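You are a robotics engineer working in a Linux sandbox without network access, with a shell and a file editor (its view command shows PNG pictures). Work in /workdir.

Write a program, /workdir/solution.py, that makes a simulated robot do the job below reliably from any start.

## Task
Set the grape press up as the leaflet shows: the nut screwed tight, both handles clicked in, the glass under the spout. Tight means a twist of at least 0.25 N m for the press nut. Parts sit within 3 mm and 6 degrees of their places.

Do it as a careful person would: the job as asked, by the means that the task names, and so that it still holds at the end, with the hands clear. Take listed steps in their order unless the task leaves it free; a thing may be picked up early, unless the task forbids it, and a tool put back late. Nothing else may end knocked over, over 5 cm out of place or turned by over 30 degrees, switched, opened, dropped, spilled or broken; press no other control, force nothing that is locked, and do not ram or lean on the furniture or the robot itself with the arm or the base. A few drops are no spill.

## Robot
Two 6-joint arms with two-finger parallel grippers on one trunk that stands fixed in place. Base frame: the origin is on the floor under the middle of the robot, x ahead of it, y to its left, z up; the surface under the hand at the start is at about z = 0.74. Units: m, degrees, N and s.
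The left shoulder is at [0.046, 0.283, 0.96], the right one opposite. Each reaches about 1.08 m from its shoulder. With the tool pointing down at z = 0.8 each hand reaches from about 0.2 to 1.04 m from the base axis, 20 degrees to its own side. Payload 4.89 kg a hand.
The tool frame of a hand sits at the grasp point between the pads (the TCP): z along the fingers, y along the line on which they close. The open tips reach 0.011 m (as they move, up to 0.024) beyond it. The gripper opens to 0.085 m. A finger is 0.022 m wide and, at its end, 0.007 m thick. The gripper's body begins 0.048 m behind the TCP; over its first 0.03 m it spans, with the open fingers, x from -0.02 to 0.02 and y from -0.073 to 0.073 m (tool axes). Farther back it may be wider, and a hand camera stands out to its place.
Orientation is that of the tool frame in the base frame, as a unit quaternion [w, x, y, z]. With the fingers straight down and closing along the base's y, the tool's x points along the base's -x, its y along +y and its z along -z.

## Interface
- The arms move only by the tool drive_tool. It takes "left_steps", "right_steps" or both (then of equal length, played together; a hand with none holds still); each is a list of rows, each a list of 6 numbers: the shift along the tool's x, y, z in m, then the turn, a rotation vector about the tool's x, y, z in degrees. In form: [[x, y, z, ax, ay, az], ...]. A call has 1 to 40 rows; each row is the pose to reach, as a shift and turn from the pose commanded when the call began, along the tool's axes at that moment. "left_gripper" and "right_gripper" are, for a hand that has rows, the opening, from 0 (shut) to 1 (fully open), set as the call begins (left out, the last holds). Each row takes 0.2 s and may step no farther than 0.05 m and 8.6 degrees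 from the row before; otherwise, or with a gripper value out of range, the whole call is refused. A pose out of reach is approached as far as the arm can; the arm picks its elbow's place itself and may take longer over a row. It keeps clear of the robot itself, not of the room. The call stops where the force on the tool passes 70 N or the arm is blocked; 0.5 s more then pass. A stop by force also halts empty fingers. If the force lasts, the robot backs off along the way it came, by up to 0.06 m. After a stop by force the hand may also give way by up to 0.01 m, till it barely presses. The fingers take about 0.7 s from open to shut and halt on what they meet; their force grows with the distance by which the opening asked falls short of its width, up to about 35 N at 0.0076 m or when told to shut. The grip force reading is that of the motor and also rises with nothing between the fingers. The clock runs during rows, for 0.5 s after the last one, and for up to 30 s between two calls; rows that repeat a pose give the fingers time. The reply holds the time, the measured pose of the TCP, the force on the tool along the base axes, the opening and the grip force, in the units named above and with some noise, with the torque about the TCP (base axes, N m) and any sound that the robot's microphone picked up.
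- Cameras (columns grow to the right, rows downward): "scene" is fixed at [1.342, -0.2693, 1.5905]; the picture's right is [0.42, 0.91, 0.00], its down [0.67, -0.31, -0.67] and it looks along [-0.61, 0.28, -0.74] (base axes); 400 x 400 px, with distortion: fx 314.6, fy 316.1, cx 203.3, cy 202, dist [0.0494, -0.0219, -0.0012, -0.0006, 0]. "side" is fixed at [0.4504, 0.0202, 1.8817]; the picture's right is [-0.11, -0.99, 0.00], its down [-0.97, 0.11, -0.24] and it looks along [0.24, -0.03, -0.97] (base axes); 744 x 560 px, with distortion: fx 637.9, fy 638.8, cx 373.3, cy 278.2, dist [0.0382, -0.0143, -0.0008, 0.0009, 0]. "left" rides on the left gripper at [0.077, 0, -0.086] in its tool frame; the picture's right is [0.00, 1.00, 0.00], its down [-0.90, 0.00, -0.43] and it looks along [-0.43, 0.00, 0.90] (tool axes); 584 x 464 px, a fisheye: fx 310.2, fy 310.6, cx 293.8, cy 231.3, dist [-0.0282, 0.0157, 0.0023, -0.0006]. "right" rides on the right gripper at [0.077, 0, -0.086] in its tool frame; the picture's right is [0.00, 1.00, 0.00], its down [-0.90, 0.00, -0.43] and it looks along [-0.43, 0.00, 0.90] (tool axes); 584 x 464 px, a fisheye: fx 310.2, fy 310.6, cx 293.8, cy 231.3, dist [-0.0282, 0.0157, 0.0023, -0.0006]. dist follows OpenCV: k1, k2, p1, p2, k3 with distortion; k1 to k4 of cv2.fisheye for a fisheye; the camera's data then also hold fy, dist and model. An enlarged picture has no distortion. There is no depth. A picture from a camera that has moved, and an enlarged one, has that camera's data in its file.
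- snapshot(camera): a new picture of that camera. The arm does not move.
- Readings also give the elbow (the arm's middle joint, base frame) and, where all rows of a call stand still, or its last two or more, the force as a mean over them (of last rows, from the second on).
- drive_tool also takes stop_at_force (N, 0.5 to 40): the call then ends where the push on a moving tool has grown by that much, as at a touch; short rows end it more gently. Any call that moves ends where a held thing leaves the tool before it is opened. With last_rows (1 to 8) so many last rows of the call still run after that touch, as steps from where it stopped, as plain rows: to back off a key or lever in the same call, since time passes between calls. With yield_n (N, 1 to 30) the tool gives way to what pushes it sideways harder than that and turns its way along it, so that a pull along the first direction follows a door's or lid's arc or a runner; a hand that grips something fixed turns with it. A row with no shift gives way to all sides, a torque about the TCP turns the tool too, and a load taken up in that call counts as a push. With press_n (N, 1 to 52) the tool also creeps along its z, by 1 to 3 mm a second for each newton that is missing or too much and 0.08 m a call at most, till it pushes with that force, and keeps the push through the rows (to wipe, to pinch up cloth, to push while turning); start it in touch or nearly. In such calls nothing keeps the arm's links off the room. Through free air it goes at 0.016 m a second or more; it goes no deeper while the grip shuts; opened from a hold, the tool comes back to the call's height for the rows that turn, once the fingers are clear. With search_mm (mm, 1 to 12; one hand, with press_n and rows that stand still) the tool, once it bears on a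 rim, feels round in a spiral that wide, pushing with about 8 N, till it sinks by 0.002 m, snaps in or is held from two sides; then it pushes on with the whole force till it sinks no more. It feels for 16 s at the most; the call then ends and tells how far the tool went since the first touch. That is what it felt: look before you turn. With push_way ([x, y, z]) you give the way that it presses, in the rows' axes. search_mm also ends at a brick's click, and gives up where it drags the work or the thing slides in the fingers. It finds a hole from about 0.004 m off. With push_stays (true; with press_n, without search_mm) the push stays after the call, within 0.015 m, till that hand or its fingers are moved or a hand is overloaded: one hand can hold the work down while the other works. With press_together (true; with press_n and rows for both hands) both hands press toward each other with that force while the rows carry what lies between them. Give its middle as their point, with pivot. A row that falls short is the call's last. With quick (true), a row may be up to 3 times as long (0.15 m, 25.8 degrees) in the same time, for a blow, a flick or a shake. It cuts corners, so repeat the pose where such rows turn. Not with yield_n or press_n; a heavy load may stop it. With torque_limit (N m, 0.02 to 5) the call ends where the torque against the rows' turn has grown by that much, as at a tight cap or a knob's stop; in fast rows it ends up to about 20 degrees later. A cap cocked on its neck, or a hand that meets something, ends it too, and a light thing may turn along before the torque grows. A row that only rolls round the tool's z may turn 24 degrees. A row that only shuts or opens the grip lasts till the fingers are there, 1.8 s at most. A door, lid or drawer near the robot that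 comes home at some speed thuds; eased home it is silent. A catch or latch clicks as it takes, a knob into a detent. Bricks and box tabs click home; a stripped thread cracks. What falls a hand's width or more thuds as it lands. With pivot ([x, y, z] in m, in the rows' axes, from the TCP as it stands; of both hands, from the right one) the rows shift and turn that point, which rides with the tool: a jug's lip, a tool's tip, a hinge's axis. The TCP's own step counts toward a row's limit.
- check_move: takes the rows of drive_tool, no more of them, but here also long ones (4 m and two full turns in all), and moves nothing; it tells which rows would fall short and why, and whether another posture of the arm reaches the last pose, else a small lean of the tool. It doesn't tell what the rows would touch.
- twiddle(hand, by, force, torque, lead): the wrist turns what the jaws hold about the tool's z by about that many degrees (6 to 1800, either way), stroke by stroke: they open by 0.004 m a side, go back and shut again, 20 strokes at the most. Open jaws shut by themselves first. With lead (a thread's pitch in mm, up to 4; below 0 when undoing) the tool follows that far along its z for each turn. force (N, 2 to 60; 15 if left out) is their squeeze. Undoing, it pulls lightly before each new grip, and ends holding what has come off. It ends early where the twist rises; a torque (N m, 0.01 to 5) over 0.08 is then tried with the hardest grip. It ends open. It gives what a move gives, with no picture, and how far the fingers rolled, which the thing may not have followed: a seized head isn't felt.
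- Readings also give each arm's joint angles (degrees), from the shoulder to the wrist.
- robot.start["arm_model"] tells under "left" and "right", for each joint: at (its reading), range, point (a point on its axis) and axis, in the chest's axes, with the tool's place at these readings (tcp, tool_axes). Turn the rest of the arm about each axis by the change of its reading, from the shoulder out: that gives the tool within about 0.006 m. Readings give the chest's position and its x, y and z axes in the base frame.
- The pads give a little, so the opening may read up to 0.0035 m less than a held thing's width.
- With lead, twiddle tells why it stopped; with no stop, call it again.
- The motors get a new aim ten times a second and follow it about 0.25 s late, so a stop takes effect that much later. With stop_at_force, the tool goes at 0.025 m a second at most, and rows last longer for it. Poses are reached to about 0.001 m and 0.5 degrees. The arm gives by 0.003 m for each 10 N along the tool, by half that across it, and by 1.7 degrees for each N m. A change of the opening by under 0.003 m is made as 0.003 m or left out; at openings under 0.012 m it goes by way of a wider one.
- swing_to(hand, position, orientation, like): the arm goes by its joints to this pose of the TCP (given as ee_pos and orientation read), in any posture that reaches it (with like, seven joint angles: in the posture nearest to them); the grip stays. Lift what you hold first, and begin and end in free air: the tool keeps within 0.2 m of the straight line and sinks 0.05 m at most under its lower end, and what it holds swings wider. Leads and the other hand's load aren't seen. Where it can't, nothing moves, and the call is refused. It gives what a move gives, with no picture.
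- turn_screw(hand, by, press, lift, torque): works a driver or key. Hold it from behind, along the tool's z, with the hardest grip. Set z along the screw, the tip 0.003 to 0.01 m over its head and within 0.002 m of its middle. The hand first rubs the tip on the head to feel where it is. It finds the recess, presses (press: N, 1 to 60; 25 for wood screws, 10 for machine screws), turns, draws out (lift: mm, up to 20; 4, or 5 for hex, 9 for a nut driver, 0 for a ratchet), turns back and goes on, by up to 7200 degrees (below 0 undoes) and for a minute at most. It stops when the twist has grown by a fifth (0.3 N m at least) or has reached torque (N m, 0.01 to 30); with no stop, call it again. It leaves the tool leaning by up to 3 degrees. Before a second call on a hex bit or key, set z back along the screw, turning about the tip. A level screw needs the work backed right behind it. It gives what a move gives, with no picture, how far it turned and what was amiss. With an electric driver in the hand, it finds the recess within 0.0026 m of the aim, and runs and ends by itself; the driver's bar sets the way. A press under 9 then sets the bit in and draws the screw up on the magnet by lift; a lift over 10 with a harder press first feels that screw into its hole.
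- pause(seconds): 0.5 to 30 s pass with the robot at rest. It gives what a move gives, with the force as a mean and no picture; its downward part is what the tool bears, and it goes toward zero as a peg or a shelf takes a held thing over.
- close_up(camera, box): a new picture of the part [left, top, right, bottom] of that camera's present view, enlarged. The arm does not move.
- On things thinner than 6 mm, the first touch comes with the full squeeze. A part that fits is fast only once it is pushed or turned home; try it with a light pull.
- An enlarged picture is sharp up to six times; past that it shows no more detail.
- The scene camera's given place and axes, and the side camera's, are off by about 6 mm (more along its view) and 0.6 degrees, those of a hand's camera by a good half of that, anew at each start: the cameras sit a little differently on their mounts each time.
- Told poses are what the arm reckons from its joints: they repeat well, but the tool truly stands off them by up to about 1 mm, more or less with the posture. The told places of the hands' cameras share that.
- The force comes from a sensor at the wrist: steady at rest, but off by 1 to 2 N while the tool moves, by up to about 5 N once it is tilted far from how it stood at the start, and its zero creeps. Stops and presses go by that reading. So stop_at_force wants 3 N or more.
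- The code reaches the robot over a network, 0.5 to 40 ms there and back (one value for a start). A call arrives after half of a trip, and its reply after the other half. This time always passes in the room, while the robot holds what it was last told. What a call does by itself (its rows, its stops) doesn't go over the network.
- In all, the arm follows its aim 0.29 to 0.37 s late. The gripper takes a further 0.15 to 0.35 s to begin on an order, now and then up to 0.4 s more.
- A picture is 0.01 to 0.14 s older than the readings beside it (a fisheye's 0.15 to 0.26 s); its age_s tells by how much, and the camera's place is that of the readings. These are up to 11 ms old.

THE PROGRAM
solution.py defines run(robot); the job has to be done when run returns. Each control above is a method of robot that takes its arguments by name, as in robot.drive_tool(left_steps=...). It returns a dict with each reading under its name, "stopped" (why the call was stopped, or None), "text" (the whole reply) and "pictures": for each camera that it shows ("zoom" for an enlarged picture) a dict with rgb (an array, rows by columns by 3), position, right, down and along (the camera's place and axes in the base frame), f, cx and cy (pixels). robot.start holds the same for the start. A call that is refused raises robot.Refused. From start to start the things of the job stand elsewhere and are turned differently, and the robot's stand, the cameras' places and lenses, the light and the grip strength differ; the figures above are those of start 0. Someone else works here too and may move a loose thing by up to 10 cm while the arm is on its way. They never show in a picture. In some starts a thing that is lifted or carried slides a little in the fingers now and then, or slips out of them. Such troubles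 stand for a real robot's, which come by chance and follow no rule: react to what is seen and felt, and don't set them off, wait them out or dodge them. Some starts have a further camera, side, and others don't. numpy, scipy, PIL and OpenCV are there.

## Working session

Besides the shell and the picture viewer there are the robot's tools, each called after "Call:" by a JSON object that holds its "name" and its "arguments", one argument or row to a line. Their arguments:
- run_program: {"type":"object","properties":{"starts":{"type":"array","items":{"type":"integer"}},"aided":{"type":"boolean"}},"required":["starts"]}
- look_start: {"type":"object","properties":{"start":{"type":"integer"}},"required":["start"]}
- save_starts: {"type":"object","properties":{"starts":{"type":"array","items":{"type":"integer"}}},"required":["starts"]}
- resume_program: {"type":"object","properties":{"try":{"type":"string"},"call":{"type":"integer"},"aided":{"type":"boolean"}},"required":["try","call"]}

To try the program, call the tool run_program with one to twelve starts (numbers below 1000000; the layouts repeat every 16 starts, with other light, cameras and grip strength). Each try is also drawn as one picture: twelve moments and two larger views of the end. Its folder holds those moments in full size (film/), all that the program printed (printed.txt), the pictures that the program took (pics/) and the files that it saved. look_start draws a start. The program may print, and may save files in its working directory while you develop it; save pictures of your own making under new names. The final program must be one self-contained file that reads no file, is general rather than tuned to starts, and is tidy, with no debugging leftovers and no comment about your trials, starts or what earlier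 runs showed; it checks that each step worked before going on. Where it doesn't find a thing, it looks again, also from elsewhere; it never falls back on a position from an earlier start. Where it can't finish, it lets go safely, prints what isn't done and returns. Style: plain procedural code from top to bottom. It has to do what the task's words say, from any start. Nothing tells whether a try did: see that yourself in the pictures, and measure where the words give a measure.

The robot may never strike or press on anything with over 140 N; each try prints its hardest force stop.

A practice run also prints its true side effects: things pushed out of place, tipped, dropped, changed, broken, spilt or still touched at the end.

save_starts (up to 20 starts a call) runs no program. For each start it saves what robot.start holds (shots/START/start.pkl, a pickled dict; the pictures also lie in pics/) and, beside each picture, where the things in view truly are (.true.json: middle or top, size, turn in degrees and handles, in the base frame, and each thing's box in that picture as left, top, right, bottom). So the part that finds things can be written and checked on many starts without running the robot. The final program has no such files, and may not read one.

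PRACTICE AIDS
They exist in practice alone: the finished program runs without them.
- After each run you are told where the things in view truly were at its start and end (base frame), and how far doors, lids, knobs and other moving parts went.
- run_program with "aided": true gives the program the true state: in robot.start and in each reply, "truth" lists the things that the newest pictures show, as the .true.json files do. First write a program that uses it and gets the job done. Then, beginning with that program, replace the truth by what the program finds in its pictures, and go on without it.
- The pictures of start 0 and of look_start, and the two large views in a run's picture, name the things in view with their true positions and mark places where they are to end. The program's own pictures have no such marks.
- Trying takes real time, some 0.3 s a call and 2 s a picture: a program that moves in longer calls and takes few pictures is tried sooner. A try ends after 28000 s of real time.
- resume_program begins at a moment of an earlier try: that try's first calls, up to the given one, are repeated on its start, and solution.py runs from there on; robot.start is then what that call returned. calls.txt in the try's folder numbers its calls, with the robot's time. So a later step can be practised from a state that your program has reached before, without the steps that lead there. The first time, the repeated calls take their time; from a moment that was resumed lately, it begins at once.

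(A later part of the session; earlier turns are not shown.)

```bash
cd /workdir && ls && wc -l src/* && cat build.py x_dev.py x_s1.py
```

```text
ba.py
build.py
c1.py
c2.pkl
c2.py
c3.py
cal.pkl
cal0.pkl
chk.py
d1.py
d10.py
d11.py
d12.py
d13.py
d14.py
d15.py
d16.py
d17.py
d18.py
d19.py
d2.py
d20.py
d21.py
d3.py
d4.py
d5.py
d6.py
d7.py
d8.py
d9.py
dev.py
e1.py
e2.py
e3.py
e4.py
e9.py
ed.py
found0.pkl
found1.pkl
found10.pkl
found11.pkl
found12.pkl
found13.pkl
found14.pkl
found15.pkl
found2.pkl
found3.pkl
found4.pkl
found5.pkl
found6.pkl
found7.pkl
found8.pkl
found9.pkl
h1.py
held.py
held2.pkl
held2.py
lg.py
lst.py
m1.pkl
m1.py
m2.py
m3.py
m4.pkl
m4.py
m5.py
meas.py
mont.py
o1.txt
o2.txt
off.py
pfit.py
pics
pv.py
rec.py
refits.py
runs
shots
sl.py
solution.py
src
src_ctx2
src_ctx3
src_ctx4
src_ctx5
src_ctx6
src_ctx7
src_ctx8
src_ctx9
start0
t1.py
t10.py
t11.py
t2.py
t3.py
t4.py
t5.py
t6.py
t7.py
t8.py
t9.py
tri.py
v
x_base.py
x_dev.py
x_rec.py
x_s1.py
x_s2.py
x_s3.py
x_s4.py
x_s5.py
x_s6.py
    95 src/10_head.py
   124 src/20_mesh.py
    66 src/30_parts.py
    87 src/35_kinds.py
   174 src/40_fit.py
   177 src/45_search.py
   261 src/50_arm.py
   310 src/60_find.py
   436 src/70_hold.py
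   337 src/80_steps.py
  2067 total
"""build.py [tail files] [run_dir:label]"""
import sys,glob,pickle,zlib,base64
s=''.join(open(f).read().rstrip('\n')+'\n\n\n' for f in sorted(glob.glob('/workdir/src/*.py')))
state=None
for f in sys.argv[1:]:
    if ':' in f:
        d,l=f.split(':');st=pickle.load(open(f'/workdir/runs/{d}/states.pkl','rb'))[l];print('resume at call',st['calls'])
        state=base64.b64encode(zlib.compress(pickle.dumps(st))).decode()
    else: s+=open(f).read().rstrip('\n')+'\n\n\n'
if len(sys.argv)>1: s+='STATE = %r\n'%state
open('/workdir/solution.py','w').write(s.rstrip('\n')+'\n')
import pickle, base64, zlib, time, traceback, io, types
np.set_printoptions(suppress=True, linewidth=200)
def show(pose): return '%s yaw %.1f tilt %.1f' % (np.round(pose[:3, 3] * 1000, 1), heading(pose[:3, 0]), angle_between(pose[:3, 2], UP))
def step_text(a, b): return '[%s]' % ' '.join('%.1f' % v for v in difference(a, b) * [1000, 1000, 1000, 57, 57, 57])
ALL_KINDS = {k.name: k for k in (PRESS_KIND, LEAFLET_KIND, BOARD_KIND) + SEARCH_ORDER}
DEV = Record(cap=1000, calls=0, pics=[], states={}, last_truth=None, t0=time.time())

say = print
LOG = open('log.txt', 'w')
def print(*a): say(*a, file=LOG, flush=True)

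class Proxy:
    def __init__(self, robot):
        self.real = robot; self.start = robot.start; self.Refused = robot.Refused
    def __getattr__(self, name):
        def call(**k):
            if DEV.calls > DEV.cap: raise OSError('call cap')
            r = getattr(self.real, name)(**k); DEV.calls += 1
            extra = [l for l in r['text'].split('\n') if not l.startswith(('left_', 'right_', 'chest', 'time', 'truth', 'stopped')) and 'joints allow' not in l]
            if name == 'close_up':
                DEV.last_truth = r.get('truth')
            elif r.get('stopped') and 'as was asked' not in r['stopped'] or extra:
                print('   [%d %s: %s | %s]' % (DEV.calls, name, (r.get('stopped') or '').split('; the commanded')[0], extra))
            return r
        return call

plain_view = make_view
def make_view(picture):
    v = plain_view(picture); v.rgb = picture['rgb']; return v

plain_look = look
def look(arm, *a):
    v = plain_look(arm, *a); job = arm.job
    DEV.pics.append(dict(call=DEV.calls, jpg=cv2.imencode('.jpg', vars(v).pop('rgb'), [cv2.IMWRITE_JPEG_QUALITY, 98, cv2.IMWRITE_JPEG_SAMPLING_FACTOR, cv2.IMWRITE_JPEG_SAMPLING_FACTOR_444])[1], camera=v.camera, f=v.f, centre=v.centre, tool=v.tool, hand=arm.name, mount=arm.mount,
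                         opening=arm.opening, truth=DEV.last_truth, held=arm.held.kind.name if arm.held else None, grasp=arm.grasp,
                         things=[(t.kind.name, t.pose) for t in job.things if t.kind and t.pose is not None]))
    note = ''
    if arm.held and DEV.last_truth:
        pose = v.tool @ arm.grasp; c = apply(pose, arm.held.model.middle)
        t = min(DEV.last_truth, key=lambda t: np.linalg.norm(c - t['centre']))
        note = 'TRUE held off (tool axes) %s tilt %s (thought %.0f)' % (((t['centre'] - c) @ v.tool[:3, :3] * 1000).round(1), t['tilt'], angle_between(pose[:3, 2], UP))
    print('   (pic %d call %d t=%.0f)' % (len(DEV.pics) - 1, DEV.calls, job.reply['time']), note)
    return v

def registry():
    reg = {n: v for n, v in globals().items() if n.isupper() and n != 'DEV' and isinstance(v, Record) or isinstance(v, types.FunctionType)}
    reg['Record'] = Record
    for k in PART_KINDS: reg.update({'%s/%d' % (k.name, i): g for i, g in enumerate(k.grips)})
    return reg

def freeze(job, label):
    if label.startswith('setback') and 'RuntimeError' not in traceback.format_exc(): print(traceback.format_exc())
    names = {id(v): n for n, v in registry().items()}; names[id(job.robot)] = 'robot'
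    f = io.BytesIO(); p = pickle.Pickler(f); p.persistent_id = lambda o: names.get(id(o))
    reply, job.reply = job.reply, {k: v for k, v in job.reply.items() if k not in ('pictures', 'truth')}
    p.dump(job); job.reply = reply
    while label in DEV.states: label += 'x'
    DEV.states[label] = dict(calls=DEV.calls, job=f.getvalue()); print('== STATE', label, 'call', DEV.calls, 't', job.reply['time'], 'real', round(time.time() - DEV.t0), 'cpu', round(time.process_time()))
    pickle.dump(DEV.states, open('states.pkl', 'wb'))

def thaw(robot, st):
    reg = registry(); reg['robot'] = robot
    u = pickle.Unpickler(io.BytesIO(st['job'])); u.persistent_load = reg.__getitem__
    DEV.calls = st['calls']
    return u.load()

def run(robot):
    robot = Proxy(robot)
    try:
        job = thaw(robot, pickle.loads(zlib.decompress(base64.b64decode(STATE)))) if STATE else make_job(robot)
        script(job)
        say('open', len(open_seats(job)))
    except Exception:
        print(traceback.format_exc()); say(traceback.format_exc()[-120:]); freeze(job, 'crash')
    finally:
        pickle.dump(DEV.pics, open('pics.pkl', 'wb'))
def final_truth(job):
    pic = job.robot.start['pictures']['scene']; h, w = pic['rgb'].shape[:2]
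    T = job.robot.close_up(camera='scene', box=[0, 0, w - 1, h - 1]).get('truth')
    if not T: return
    press = [t for t in T if t['name'] == 'grape press'][0]
    believed = job.press.pose; c = apply(believed, (0.035, 0, 0))
    print('FINAL press believed-true', ((c - press['centre'])[:2] * 1000).round(1), round((heading(believed[:3, 0]) - press['yaw'] + 180) % 360 - 180, 1))
    for t in sorted(T, key=lambda t: t['centre'][2]):
        if t is not press and 'board' != t['name'][-5:] or 'half' in t['name']:
            print('FINAL %-18s' % t['name'], (apply(inverse(believed), t['centre']) * 1000).round(1), 'yaw', round((t['yaw'] - heading(believed[:3, 0]) + 180) % 360 - 180), 'tilt', t['tilt'])

def script(job):
    work(job)
    final_truth(job)
```

```bash
cd /workdir && cat src/10_head.py src/30_parts.py src/35_kinds.py
```

```text
"""Set up the grape press as its leaflet shows.

Every part is known as a small mesh. Its pose is found by matching the mesh's edges with enlarged
pictures of the hand cameras, which are first calibrated on the press itself. Lengths are in metres,
except in the part drawings, which are in millimetres. A pose is a 4 x 4 matrix.
"""
from collections import Counter
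from functools import cache
from itertools import islice, product

import cv2
import numpy as np
from scipy.spatial.transform import Rotation

MM = 0.001
X, Y, UP = np.eye(3)


class Record:
    """A bundle of named values."""

    def __init__(self, **values):
        vars(self).update(values)


def changed(record, **values):
    return Record(**{**vars(record), **values})


# ---------------------------------------------------------------- poses

def turn(vector):
    """The rotation matrix of a rotation vector in degrees."""
    return Rotation.from_rotvec(np.array(vector, float), degrees=True).as_matrix()


def turn_vector(matrix):
    return Rotation.from_matrix(matrix).as_rotvec(degrees=True)


def frame(place=(0, 0, 0), axes=None):
    pose = np.eye(4)
    pose[:3, 3] = place
    if axes is not None:
        pose[:3, :3] = axes
    return pose


def shift(x=0.0, y=0.0, z=0.0):
    return frame((x, y, z))


def spin(x=0.0, y=0.0, z=0.0):
    return frame(axes=turn((x, y, z)))


def raised(pose, height):
    return shift(z=height) @ pose


def inverse(pose):
    return frame(-pose[:3, :3].T @ pose[:3, 3], pose[:3, :3].T)


def apply(pose, points):
    return np.asarray(points) @ pose[:3, :3].T + pose[:3, 3]


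def unit(vector):
    return vector / np.maximum(np.linalg.norm(vector, axis=-1, keepdims=True), 1e-12)


def angle_between(a, b):
    return float(np.degrees(np.arccos(np.clip(unit(a) @ unit(b), -1, 1))))


def heading(vector):
    return float(np.degrees(np.arctan2(vector[1], vector[0])))


def swing(a, b):
    """The smallest rotation that takes direction a to direction b."""
    return turn(unit(np.cross(a, b)) * angle_between(a, b))


def nudged(pose, step):
    """The pose shifted by step[:3] and turned about its own origin by step[3:] (radians)."""
    return frame(pose[:3, 3] + step[:3], turn(np.degrees(step[3:])) @ pose[:3, :3])


def difference(pose, start):
    """The step that nudges start into pose."""
    return np.r_[pose[:3, 3] - start[:3, 3], np.radians(turn_vector(pose[:3, :3] @ start[:3, :3].T))]


# ---------------------------------------------------------------- drawings

TABLE_HEIGHT = 0.74
BOARD_HEIGHT = 0.012
ALONG_Y = frame(axes=[[1, 0, 0], [0, 0, -1], [0, 1, 0]])
ALONG_X = frame(axes=[[0, 0, 1], [1, 0, 0], [0, 1, 0]])
BOTH = (1, -1)

BASE = cuboid(-100, 170, -95, 95, 0, 14)
TRAY = lathe([(0, 75.5), (86.9, 75.5), (86.9, 92), (82.8, 92), (82.8, 78.3), (0, 78.3)], sides=48)
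SPOUT = prism([(-17.8, 74.6), (17.8, 74.6), (17.8, 92), (15.1, 92), (15.1, 78.3), (-15.1, 78.3), (-15.1, 92),
               (-17.8, 92)], 86, 111.7, ALONG_X)
POSTS = [cuboid(x, x + 3.8, 10.7 * side, 17.8 * side, 78, 96) for x in (86.6, 94.6) for side in BOTH]
RIBS = [cuboid(48 * side, 58 * side, -2.9, 2.9, 120, 145.8) for side in BOTH]
SPINDLE = lathe([(0, 120), (5.95, 120), (5.95, 221), (4.3, 225.7), (0, 225.7)], sides=16)
GRAPES = tube(0, 59, 78, 120)
BASKET = tube(58, 66, 78, 146, sides=48)
STAVES = [cuboid(58.1, 65.7, -6.4, 6.4, 78, 145.8, spin(z=15 * k)) for k in range(24)]
HOOPS = [tube(65.9, 66.5, low, low + 11.5, sides=48) for low in (88.3, 124.4)]

TABLE = mesh(cuboid(-2000, 2000, -2000, 2000, -200, 0))
PRESS = mesh(BASE, TRAY, SPOUT, SPINDLE, GRAPES, BASKET, *RIBS, *POSTS, tube(0, 80, 14, 76))
FINE_PRESS = mesh(TRAY, SPOUT, SPINDLE, GRAPES, *RIBS, *POSTS, *STAVES, *HOOPS)
BOARD = mesh(cuboid(-145, 145, -130, 130, 0, 12))
SLANT = shift(z=3 * MM) @ spin(y=28)
LEAFLET = changed(mesh(cuboid(0, 4, -210, 210, 0, 300, SLANT)), bulks=mesh(cuboid(-6, 70, -215, 215, 0, 305, SLANT)).bulks)
LEAFLET_TOP = mesh(cuboid(0, 4, -210, 210, 38, 300, SLANT))
PRESS_TOP = mesh(TRAY, BASKET)
STAND = mesh(tube(4.7, 13, 0, 16))
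HOLDER = mesh(*[cuboid(2.2 * side, 10.2 * side, -18, 18, 0, 12) for side in BOTH])

GRATE = mesh(cuboid(-1.3, 1.3, -13.9, 13.9, 0.1, 20), cuboid(-1.9, 1.9, -8.4, 8.4, 20, 37.9))
HALF_BOARD = mesh(prism([(56.2 * np.cos(a), 56.2 * np.sin(a)) for a in np.linspace(0.076, np.pi - 0.076, 17)]
                        + [(-9, 4.3), (-4.9, 8.2), (4.9, 8.2), (9, 4.3)], 0, 12),
                  cuboid(-39.4, 39.4, 18.3, 35.2, 12, 27.9))
NOTCHED_END = [(16.35, -8.85), (16.35, -3.05), (37.15, -3.05), (37.15, -8.85), (47.85, -8.85), (47.85, 8.85)]
BLOCK = mesh(prism(NOTCHED_END + [(-x, z) for x, z in NOTCHED_END[::-1]], -8.85, 8.85, ALONG_Y))
PLATE = mesh(tube(7, 40, 0, 6, sides=32), tube(7, 16, 6, 20))
NUT = mesh(lathe([(6.6, 2.2), (8, 0), (15.1, 0), (15.1, 24), (6.6, 24)]),
           *[cuboid(14.5 * side, 40 * side, -4.9, 4.9, 7, 19) for side in BOTH],
           *[lathe([(4.5, 4), (9.5, 4), (9.5, 22), (6, 22), (4.5, 19.2)], 48 * side) for side in BOTH])
HANDLE = mesh(lathe([(0, -28), (2.8, -28), (4, -25.3), (4, -14), (8, -14), (8, -10), (6.6, -5.7), (9.5, 4), (9.5, 20),
                     (5, 26), (0, 26)]))
GLASS = mesh(lathe([(0, 0), (23, 0), (27, 52), (25, 52), (21, 5), (0, 5)], sides=32), clear=True)


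def tip_reach(opening):
    """How far the finger tips stand beyond the TCP at this opening."""
    return np.sqrt(0.0575 ** 2 - (opening / 2 - 0.0057) ** 2) - 0.033


@cache
def gripper(opening):
    """The hand with its camera in the tool's frame, for an opening in whole millimetres."""
    gap, tip = opening / 2, tip_reach(opening * MM) / MM
    fingers = []
    for side in (np.eye(4), spin(z=180)):
        fingers += [cuboid(-11, 11, gap, gap + 7.5, tip - 37.5, tip, side),
                    cuboid(-8, 8, gap + 7, gap + 13, tip - 40, tip - 6, side),
                    cuboid(-14, 14, gap + 2, gap + 32, tip - 52, tip - 38, side),
                    strut((gap + 25, tip - 46), (58, -78), 28, 20, side),
                    strut((gap + 7.5, tip - 42), (13, -80), 39, 12, side)]
    hand = mesh(*fingers, cuboid(-19.5, 19.5, -42, 42, -100, -48), tube(0, 38, -200, -98, sides=12),
                cuboid(-55, -30, -18, 18, -122, -82), cuboid(64, 101, -17, 17, -116, -78), cuboid(30, 80, -8, 8, -128, -100))
    hand.screens = mesh(*fingers).triangles
    return hand
# ---------------------------------------------------------------- kinds of things

def make_grips(point, closing, approach, width, bites, pitches, slides=(0,), cost=0):
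    """Ways to hold a part round a point (mm). The fingers' foremost corners go a bite beyond that point,
    are pitched about the closing direction, and may slide along the part."""
    grips = []
    along = np.cross(closing, approach)
    for bite, pitch, slide, side in product(bites, pitches, slides, BOTH):
        way, slope = turn(closing * pitch) @ approach, np.radians(max(abs(pitch), 0.01))
        chord = (min(bite / np.tan(slope), 22 / np.cos(slope) - bite * np.tan(slope)) - bite * np.tan(slope)) / 2
        tips = (point + (slide + np.sign(pitch) * (11 * np.cos(slope) - chord)) * along
                + (bite - 11 * np.sin(slope)) * approach)
        axes = np.array([np.cross(side * closing, way), side * closing, way]).T
        grips.append(Record(pose=frame(tips * MM - way * tip_reach(width * MM), axes), width=width * MM, shallow=bite < 3,
                            cost=cost + abs(pitch) / 25 + abs(slide) / 16 + (max(bites) - bite) / 8))
    return grips


def rolled_over(height, x=0, y=0):
    """A turn about a level axis at this height (mm)."""
    return shift(z=height * MM) @ spin(x, y) @ shift(z=-height * MM)


def make_kind(name, model, count=1, rests=((0, 0, 0, 360),), leans=(), twins=(), least=0.5, ways=1, grips=()):
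    """A sort of thing. A rest is a usual way of lying: turns about x and y, and the range of headings to try;
    tumbles are all the others. Twins are turns after which it looks much the same; in so many ways about its z
    it is the same. It counts as seen where at least that share of its edges is borne out."""
    tumbles = [(tilt * np.cos(way), tilt * np.sin(way), 0, 360) for tilt in np.arange(0, 181, 20)
               for way in np.linspace(0, 2 * np.pi / ways, int(17 * np.sin(np.radians(tilt)) / ways) + 1, endpoint=False)]
    return Record(name=name, model=model, count=count, rests=rests, tumbles=tumbles, leans=leans, twins=twins,
                  least=least, grips=grips, alike=[spin(z=360 * k / ways) for k in range(ways)])


ROUND = (0, 0, 0, 1)
OBLONG = (0, 0, 0, 180)
LYING = (0, 90, 0, 360)
PRESS_KIND = make_kind("press", PRESS, least=0.3)
LEAFLET_KIND = make_kind("leaflet", LEAFLET, 1, [(0, 0, -30, 30)], least=0.4)
BOARD_KIND = make_kind("parts board", BOARD, 2, [OBLONG], least=0.25)
STAND_KIND = make_kind("stand", STAND, 2, [ROUND])
HOLDER_KIND = make_kind("grate's holder", HOLDER, 1, [OBLONG], least=0.45)
GRATE_KIND = make_kind(
    "grate", GRATE, 1, [LYING], (10,), least=0.42, ways=2,
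    grips=make_grips((0, 0, 31), Y, -UP, 18, (7,), (0, 10, 20, 30))
    + make_grips((2, 0, 32), Y, -X, 18, (2.8,), (0, -30, -45), cost=2)
    + make_grips((1.3, 0, 8), Y, -X, 28, (1.6,), (0, 30, 45), cost=3))
HALF_KIND = make_kind(
    "half round board", HALF_BOARD, 2, [(0, 0, 0, 360), (0, 180, 0, 360)], (10, 20), [rolled_over(6, y=180)],
    grips=make_grips((0, 26.75, 22), Y, -UP, 18, (4, 7), (0, 15, -15, 25, -25, 35, -35), (0, 10, -10, 20, -20))
    + make_grips((0, 30.3, 4), Y, UP, 52, (6,), (0, 25, -25, 45, -45), cost=2)
    + make_grips((0, 48, 6), UP, -Y, 12, (6,), (0, 35, -35), (0, 18, -18), cost=3)
    + make_grips((0, 10, 6), UP, Y, 12, (5,), (0, 35, -35), (30, -30), cost=2)
    + [grip for side in BOTH for grip in make_grips((49 * side, 12, 6), UP, -side * X, 12, (6, 12), (0, 35, -35), cost=3)])
BLOCK_KIND = make_kind(
    "notched block", BLOCK, 4, [OBLONG], (10,), [spin(x=90 * k) for k in (1, 2, 3)], least=0.45, ways=2,
    grips=make_grips((0, 0, 4), Y, -UP, 18, (4, 9), (0, 15, 25, 35, 45), (0, -10, -20, -30))
    + make_grips((0, 0, 9), Y, -UP, 18, (4.5, 12), (0, 25, -25), (0, -40), cost=2)
    + make_grips((0, 9, 0), UP, -Y, 18, (4.5, 12), (0, 30, -30), (0, 41, -41), cost=2)
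    + make_grips((0, 0, -9), Y, UP, 18, (4.5, 12), (0, 30, -30), (0, 41), cost=2))
PLATE_KIND = make_kind(
    "thrust plate", PLATE, 1, [ROUND, (180, 0, 0, 1)], (9, 17), [rolled_over(3, x=180)], least=0.45, ways=18,
    grips=make_grips((0, 0, 14), Y, -UP, 32, (5,), (0, 15, 30))
    + make_grips((0, 0, 3), Y, UP, 80, (6,), (0, 25, 45), cost=2)
    + make_grips((32, 0, 3), UP, -X, 6, (6,), (0,), cost=3))
NUT_KIND = make_kind(
    "nut", NUT, 1, [OBLONG, (90, 0, 0, 360)], (12, 25), [rolled_over(13, x=180)], ways=2,
    grips=make_grips((0, 0, 14), Y, -UP, 30.4, (8,), (0, 12, 24))
    + make_grips((0, 0, 18), Y, -UP, 30.4, (4,), (0, 24), cost=1)
    + make_grips((0, 0, 5), Y, UP, 30.4, (4,), (0, 24, 40), cost=2)
    + make_grips((48, 0, 12), Y, UP, 19, (6,), (0, 30, -30), cost=3)
    + make_grips((48, 0, 14), Y, -UP, 19, (10,), (0, 30, -30), cost=6)
    + [grip for side in BOTH for grip in make_grips((48, 0, 13), UP, side * Y, 18, (6,), (0, 30, -30), cost=3)])
HANDLE_KIND = make_kind(
    "handle", HANDLE, 2, [LYING], (18,), [spin(x=180)], least=0.42, ways=24,
    grips=make_grips((0, 0, 12), Y, -X, 19, (6.5,), (-30, -45, -60), cost=-1)
    + make_grips((0, 0, 12), Y, -UP, 19, (8,), (0, 20))
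    + make_grips((0, 0, 12), Y, -X, 19, (6.5,), (0, 20), cost=2)
    + make_grips((0, 0, -1), UP, -X, 54, (6,), (0,), (0, 7, -7), cost=3)
    + make_grips((0, 0, -12), Y, -X, 16, (5,), (0, 30), (0, -7), cost=4))
GLASS_KIND = make_kind(
    "glass", GLASS, 1, [ROUND, (0, 86, 0, 360)], (12, 25), [rolled_over(26, x=180)], least=0.38, ways=18,
    grips=make_grips((0, 0, 44), Y, -UP, 53, (14,), (0, 8, 15, 30, 45))
    + make_grips((0, 0, 44), Y, -UP, 53, (7,), (4, 11), cost=2)
    + make_grips((0, 0, 38), Y, -X, 52, (8,), (0, -30, -45), cost=2)
    + make_grips((0, 0, 8), Y, UP, 48, (10,), (0, 25, 45), cost=2))
PART_KINDS = (GRATE_KIND, HALF_KIND, BLOCK_KIND, PLATE_KIND, NUT_KIND, HANDLE_KIND, GLASS_KIND)
SEARCH_ORDER = (HALF_KIND, PLATE_KIND, NUT_KIND, STAND_KIND, HOLDER_KIND, BLOCK_KIND, HANDLE_KIND, GLASS_KIND, GRATE_KIND)
```

```bash
cd /workdir && cat src/20_mesh.py src/40_fit.py
```

```text
# ---------------------------------------------------------------- meshes

def make_bulk(corners, pose, bore=None):
    """The box round these corners; with a bore, the upright ring round them."""
    low, high = corners.min(0), corners.max(0)
    return Record(pose=pose @ frame((low + high) / 2), half=(high - low) / 2, bore=bore)


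def prism(outline, low, high, pose=np.eye(4)):
    """A counter-clockwise outline drawn out along z."""
    n = len(outline)
    corners = np.array([(x, y, z) for z in (low, high) for x, y in outline]) * MM
    faces = [list(range(n))[::-1], list(range(n, 2 * n))]
    faces += [[i, (i + 1) % n, (i + 1) % n + n, i + n] for i in range(n)]
    return apply(pose, corners), faces, make_bulk(corners, pose)


def cuboid(x0, x1, y0, y1, z0, z1, pose=np.eye(4)):
    (x0, x1), (y0, y1) = sorted((x0, x1)), sorted((y0, y1))
    return prism([(x0, y0), (x1, y0), (x1, y1), (x0, y1)], z0, z1, pose)


def strut(start, end, width, depth, pose=np.eye(4)):
    """A bar between two points (y, z), width wide along x."""
    along = np.r_[0, np.subtract(end, start)]
    axes = frame(np.r_[0, start] * MM, spin(x=np.degrees(np.arctan2(-along[1], along[2])))[:3, :3])
    return cuboid(-width / 2, width / 2, -depth / 2, depth / 2, 0, np.linalg.norm(along), pose @ axes)


def lathe(profile, x=0.0, y=0.0, sides=24):
    """A counter-clockwise loop of (radius, height) turned about an upright axis."""
    angles = np.arange(sides) * 2 * np.pi / sides
    corners = np.array([(x + r * np.cos(a), y + r * np.sin(a), z) for r, z in profile for a in angles]) * MM
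    faces = []
    for i in range(len(profile)):
        j = (i + 1) % len(profile)
        if profile[i][0] or profile[j][0]:
            faces += [[i * sides + k, i * sides + (k + 1) % sides, j * sides + (k + 1) % sides, j * sides + k]
                      for k in range(sides)]
    return corners, faces, make_bulk(corners, np.eye(4), min(r for r, _ in profile) * MM)


def tube(inner, outer, low, high, x=0.0, y=0.0, sides=24):
    return lathe([(inner, low), (outer, low), (outer, high), (inner, high)], x, y, sides)


def skin_points(ends, triangles, area):
    """Points a few millimetres apart along the edges and over the faces."""
    spacing = max(4 * MM, np.sqrt(area.sum() / 6000))
    lines = [np.linspace(a, b, int(np.linalg.norm(b - a) / spacing) + 2) for a, b in ends]
    chance = np.random.default_rng(0)
    which = chance.choice(len(area), int(area.sum() / spacing ** 2), p=area / area.sum())
    faces = (chance.dirichlet((1, 1, 1), len(which))[:, :, None] * triangles[which]).sum(1)
    points = np.concatenate(lines + [faces])
    return points[np.unique(np.round(points / spacing * 1.5), axis=0, return_index=True)[1]]


def mesh(*solids, clear=False):
    """The edges (with the normals of their two faces), triangles, skin and bulks of some solids."""
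    ends, normals, triangles = [], [], []
    for corners, faces, _ in solids:
        beside = {}
        for face in faces:
            loop = corners[face]
            after = np.roll(loop, -1, 0)
            normal = unit(np.cross(loop, after).sum(0))
            for a, b in zip(face, face[1:] + face[:1]):
                beside.setdefault((min(a, b), max(a, b)), []).append(normal)
            if len(face) == 4:
                triangles += [loop[[0, 1, 2]], loop[[0, 2, 3]]]
            else:
                triangles += [np.array([loop.mean(0), a, b]) for a, b in zip(loop, after)]
        for pair, both in beside.items():
            if len(both) == 2:
                ends.append(corners[list(pair)])
                normals.append(both)
    ends, normals, triangles = np.array(ends), np.array(normals), np.array(triangles)
    area = np.linalg.norm(np.cross(triangles[:, 1] - triangles[:, 0], triangles[:, 2] - triangles[:, 0]), axis=1) / 2
    crease = (normals[:, 0] * normals[:, 1]).sum(1) < 0.6
    corners = np.unique(ends.reshape(-1, 3), axis=0)
    middle = (corners.min(0) + corners.max(0)) / 2
    return Record(ends=ends, normals=normals, crease=crease, triangles=triangles[area > 1e-9], clear=clear,
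                  corners=corners, middle=middle, radius=np.linalg.norm(corners - middle, axis=1).max(),
                  skin=np.concatenate([corners, skin_points(ends[crease], triangles, area)]),
                  bulks=[bulk for _, _, bulk in solids])


def joined(things):
    """One mesh, for matching only, of several things at their poses."""
    return Record(ends=np.concatenate([apply(thing.pose, thing.model.ends) for thing in things]),
                  normals=np.concatenate([thing.model.normals @ thing.pose[:3, :3].T for thing in things]),
                  triangles=np.concatenate([apply(thing.pose, thing.model.triangles) for thing in things]),
                  crease=np.concatenate([thing.model.crease for thing in things]), clear=False)


def centre_of(thing):
    return apply(thing.pose, thing.model.middle)


def depth_outside(bulk, points):
    """The distance from a bulk of points given in its frame; below zero inside it."""
    beyond = np.abs(points) - bulk.half
    if bulk.bore is not None:
        radius = np.hypot(points[:, 0], points[:, 1])
        beyond[:, 0] = np.maximum(radius - bulk.half[0], bulk.bore - radius if bulk.bore else -1)
        beyond[:, 1] = -1
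    outside = np.maximum(beyond, 0)
    return np.sqrt(np.einsum("ij,ij->i", outside, outside)) + np.minimum(np.maximum.reduce(beyond.T), 0)


def clearance(points, things, limit):
    """How near the points come to the things, told up to limit."""
    low, high = points.min(0) - limit, points.max(0) + limit
    for thing in things:
        centre = apply(thing.pose, thing.model.middle)
        if np.linalg.norm(centre - np.clip(centre, low, high)) > thing.model.radius:
            continue
        local = apply(inverse(thing.pose), points)
        local = local[((local > thing.model.corners.min(0) - limit) & (local < thing.model.corners.max(0) + limit)).all(1)]
        for bulk in thing.model.bulks if len(local) else ():
            limit = min(limit, depth_outside(bulk, apply(inverse(bulk.pose), local)).min())
    return limit


# ---------------------------------------------------------------- matching meshes with pictures

def camera_pose(picture):
    axes = np.array([picture["right"], picture["down"], picture["along"]]).T
    return frame(picture["position"], Rotation.from_matrix(axes).as_matrix())


def make_view(picture):
    """An enlarged picture with its camera and its sharp colour gradients."""
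    rgb = picture["rgb"].astype(np.float32)
    sharp = cv2.GaussianBlur(rgb, (0, 0), 0.9) - cv2.GaussianBlur(rgb, (0, 0), 3.5)
    dx, dy = cv2.Sobel(sharp, cv2.CV_32F, 1, 0, scale=16), cv2.Sobel(sharp, cv2.CV_32F, 0, 1, scale=16)
    grain = float(np.percentile(np.sqrt((dx ** 2 + dy ** 2).sum(2))[::3, ::3], 35))
    return Record(size=np.array(rgb.shape[1::-1]), dx=dx.round().astype(np.int16), dy=dy.round().astype(np.int16),
                  floor=45 + 1.6 * grain, camera=camera_pose(picture), f=picture["f"],
                  centre=np.array([picture["cx"], picture["cy"]]), screens=np.zeros((0, 3, 3)))


def project(view, points):
    local = apply(inverse(view.camera), points)
    return local[..., :2] / np.maximum(local[..., 2:], 1e-3) * view.f + view.centre


def rays(view, pixels):
    flat = (np.asarray(pixels, float) - view.centre) / view.f
    return np.concatenate([flat, np.ones(flat.shape[:-1] + (1,))], -1) @ view.camera[:3, :3].T


def on_level(view, pixels, height):
    """Where the rays through these pixels meet a level plane."""
    way, eye = rays(view, pixels), view.camera[:3, 3]
    return eye + way * (height - eye[2]) / np.minimum(way[..., 2:], -1e-3)


def in_picture(view, pixels, margin=3):
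    return ((pixels > margin) & (pixels < view.size - 1 - margin)).all(-1)


def hidden(eye, points, triangles, slack=0.7 * MM):
    """Which points lie behind one of the triangles, seen from the eye."""
    triangles = triangles - eye
    a, b, c = triangles[:, 0], triangles[:, 1], triangles[:, 2]
    volume = (a * np.cross(b, c)).sum(1)
    front = volume < -1e-12
    if not front.any() or not len(points):
        return np.zeros(len(points), bool)
    way = (points - eye).astype(np.float32)
    u, v, w = (way @ (np.cross(p[front], q[front]) / volume[front, None]).T.astype(np.float32)
               for p, q in ((b, c), (c, a), (a, b)))
    limit = 1 + slack / np.linalg.norm(way, axis=1, keepdims=True)
    return ((np.minimum(np.minimum(u, v), w) >= 0) & (u + v + w > limit)).any(1)


def edge_points(view, model, pose, count):
    """Evenly spread points on the model's visible edges, and their directions, in the model's frame."""
    eye = apply(inverse(pose), view.camera[:3, 3])
    sight = unit(eye - model.ends.mean(1))
    facing = (model.normals * sight[:, None]).sum(2) > 0
    shown = (facing[:, 0] != facing[:, 1]) | (model.crease & (facing[:, 0] | model.clear))
    ends = model.ends[shown]
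    pixels = project(view, apply(pose, ends))
    framed = ((pixels.max(1) > 0) & (pixels.min(1) < view.size)).all(1)
    lengths = np.minimum(np.linalg.norm(pixels[:, 1] - pixels[:, 0], axis=1), 1000) * framed + 1e-6
    total = np.cumsum(lengths)
    count = int(min(count, total[-1] / 2.5)) + 1
    marks = (np.arange(count) + 0.5) * total[-1] / count
    which = np.searchsorted(total, marks)
    along = ends[which, 1] - ends[which, 0]
    points = ends[which, 1] - along * ((total[which] - marks) / lengths[which])[:, None]
    keep = in_picture(view, project(view, apply(pose, points)))
    if not model.clear:
        keep[keep] = ~hidden(eye, points[keep], model.triangles)
    keep[keep] = ~hidden(view.camera[:3, 3], apply(pose, points[keep]), view.screens)
    return points[keep], unit(along[keep])


def edge_search(view, pose, points, directions, reach):
    """The picture's edges across each point: their offsets in pixels and strengths from 0 to 1."""
    pixels = project(view, apply(pose, points))
    tangent = unit(project(view, apply(pose, points + directions * 1e-4)) - pixels)
    normal = tangent[:, ::-1] * (1, -1)
    steps = np.arange(-reach - 1, reach + 2)
    line = pixels[:, None] + steps[None, :, None] * normal[:, None]
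    dx = dy = 0
    for slide in (-2.2, 0, 2.2):
        at = (line + slide * tangent[:, None]).astype(np.float32)
        dx = dx + cv2.remap(view.dx, at, None, cv2.INTER_LINEAR) / np.float32(3)
        dy = dy + cv2.remap(view.dy, at, None, cv2.INTER_LINEAR) / np.float32(3)
    nx, ny = normal.T.astype(np.float32)[:, :, None, None]
    across = np.sqrt(((dx * nx + dy * ny) ** 2).sum(2))
    askew = np.sqrt(((dx * ny - dy * nx) ** 2).sum(2))
    before, middle, after = across[:, :-2], across[:, 1:-1], across[:, 2:]
    around = cv2.dilate(across, np.ones((1, 9), np.uint8))[:, 1:-1]
    peak = (middle >= before) & (middle > after) & (middle > 0.25 * around)
    offsets = steps[1:-1] + np.clip(0.5 * (before - after) / np.minimum(before + after - 2 * middle, -1e-6), -0.5, 0.5)
    clean = np.maximum(middle - 1.5 * askew[:, 1:-1], 0)
    strength = peak * clean ** 2 / (clean ** 2 + view.floor ** 2) * np.sqrt(middle / (around + 1e-6))
    return pixels, normal, offsets, strength


def edge_pull(view, pose, points, found, blur):
    """How far, how surely and by what motion each point is drawn to the edges found near it."""
    pixels, normal, offsets, strength = found
    world = apply(pose, points)
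    gap = offsets - ((project(view, world) - pixels) * normal).sum(1)[:, None]
    share = strength * np.exp(-0.5 * (gap / blur) ** 2)
    total = share.sum(1)
    local = apply(inverse(view.camera), world)
    slope = np.c_[normal, -(normal * local[:, :2]).sum(1) / local[:, 2]] * view.f / local[:, 2:]
    push = slope @ view.camera[:3, :3].T
    by_pose = np.c_[push, np.cross(world - pose[:3, 3], push)]
    by_camera = -np.c_[slope, np.cross(local, slope)]
    return (share * gap).sum(1) / (total + 1e-9), total / (total + 0.25), np.c_[by_pose, by_camera]


def blur_stages(views, pose, reach):
    """Ever smaller blurs (in pixels), beginning with one that bridges an error of reach."""
    scale = sum(view.f / np.linalg.norm(view.camera[:3, 3] - pose[:3, 3]) for view in views) / max(len(views), 1)
    first = max(reach * scale * 0.6, 1.5)
    return np.geomspace(first, 1.0, int(np.ceil(np.log(first) / np.log(1.9))) + 1)


def fit_pose(views, model, start, reach, spread=(20, 20, 20, 30, 30, 30), count=260, calibrate=False):
    """The pose near start at which the model's edges lie on those of the views.

    spread tells how far start may be off along and about the frame's axes, in mm and degrees.
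    With calibrate, the views' camera is moved on its mount as well.
    """
    spread = np.r_[spread, (8, 8, 8, 1, 1, 1) if calibrate else np.full(6, 1e-4)]
    stiffness = 1 / (spread * np.tile([MM] * 3 + [np.radians(1)] * 3, 2)) ** 2
    pose = start
    for blur in blur_stages(views, start, reach):
        seen = []
        for view in views:
            points, directions = edge_points(view, model, pose, count)
            if len(points) > 5:
                seen.append((view, points, edge_search(view, pose, points, directions, int(2.5 * blur) + 3)))
        for _ in range(6):
            matrix, side = np.diag(stiffness), -stiffness * np.r_[difference(pose, start), np.zeros(6)]
            for view, points, found in seen:
                gap, weight, slopes = edge_pull(view, pose, points, found, blur)
                weighted = slopes.T * weight * 40 / (260 * blur ** 2)
                matrix, side = matrix + weighted @ slopes, side + weighted @ gap
            step = 1.3 * np.linalg.solve(matrix, side)
            pose = nudged(pose, step[:6])
            for view in views if calibrate else ():
                view.camera = view.camera @ nudged(np.eye(4), step[6:])
    return pose


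def edge_marks(views, model, pose, count, slack):
    """For points on the model's visible edges: how well the views bear them out (0 to 1), and their directions."""
    marks, lines = np.zeros(0), np.zeros((0, 3))
    for view in views:
        points, directions = edge_points(view, model, pose, count)
        if len(points) > 5:
            _, _, offsets, strength = edge_search(view, pose, points, directions, 5)
            marks = np.r_[marks, (strength * np.exp(-0.5 * (offsets / slack) ** 2)).max(1)]
            lines = np.r_[lines, directions]
    return marks, lines


def evidence(views, model, pose):
    """The length of the edges that the views bear out, less some for those that they don't."""
    return (edge_marks(views, model, pose, 3000, 1.6)[0] - 0.3).sum()


def support(views, model, pose, count=300, slack=1.3):
    """The share of the model's visible edges that the views bear out, for the direction in which it is least."""
    marks, lines = edge_marks(views, model, pose, count, slack)
    across = np.eye(3) - lines[:, :, None] * lines[:, None]
    borne = np.tensordot(marks, across, 1) + 3 * np.eye(3) * marks.sum() / (len(marks) + 1)
    weakest = np.linalg.eigvals(np.linalg.solve(across.sum(0) + 3 * np.eye(3), borne)).real.min()
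    return float(weakest * min(len(marks) / 60, 1))
```

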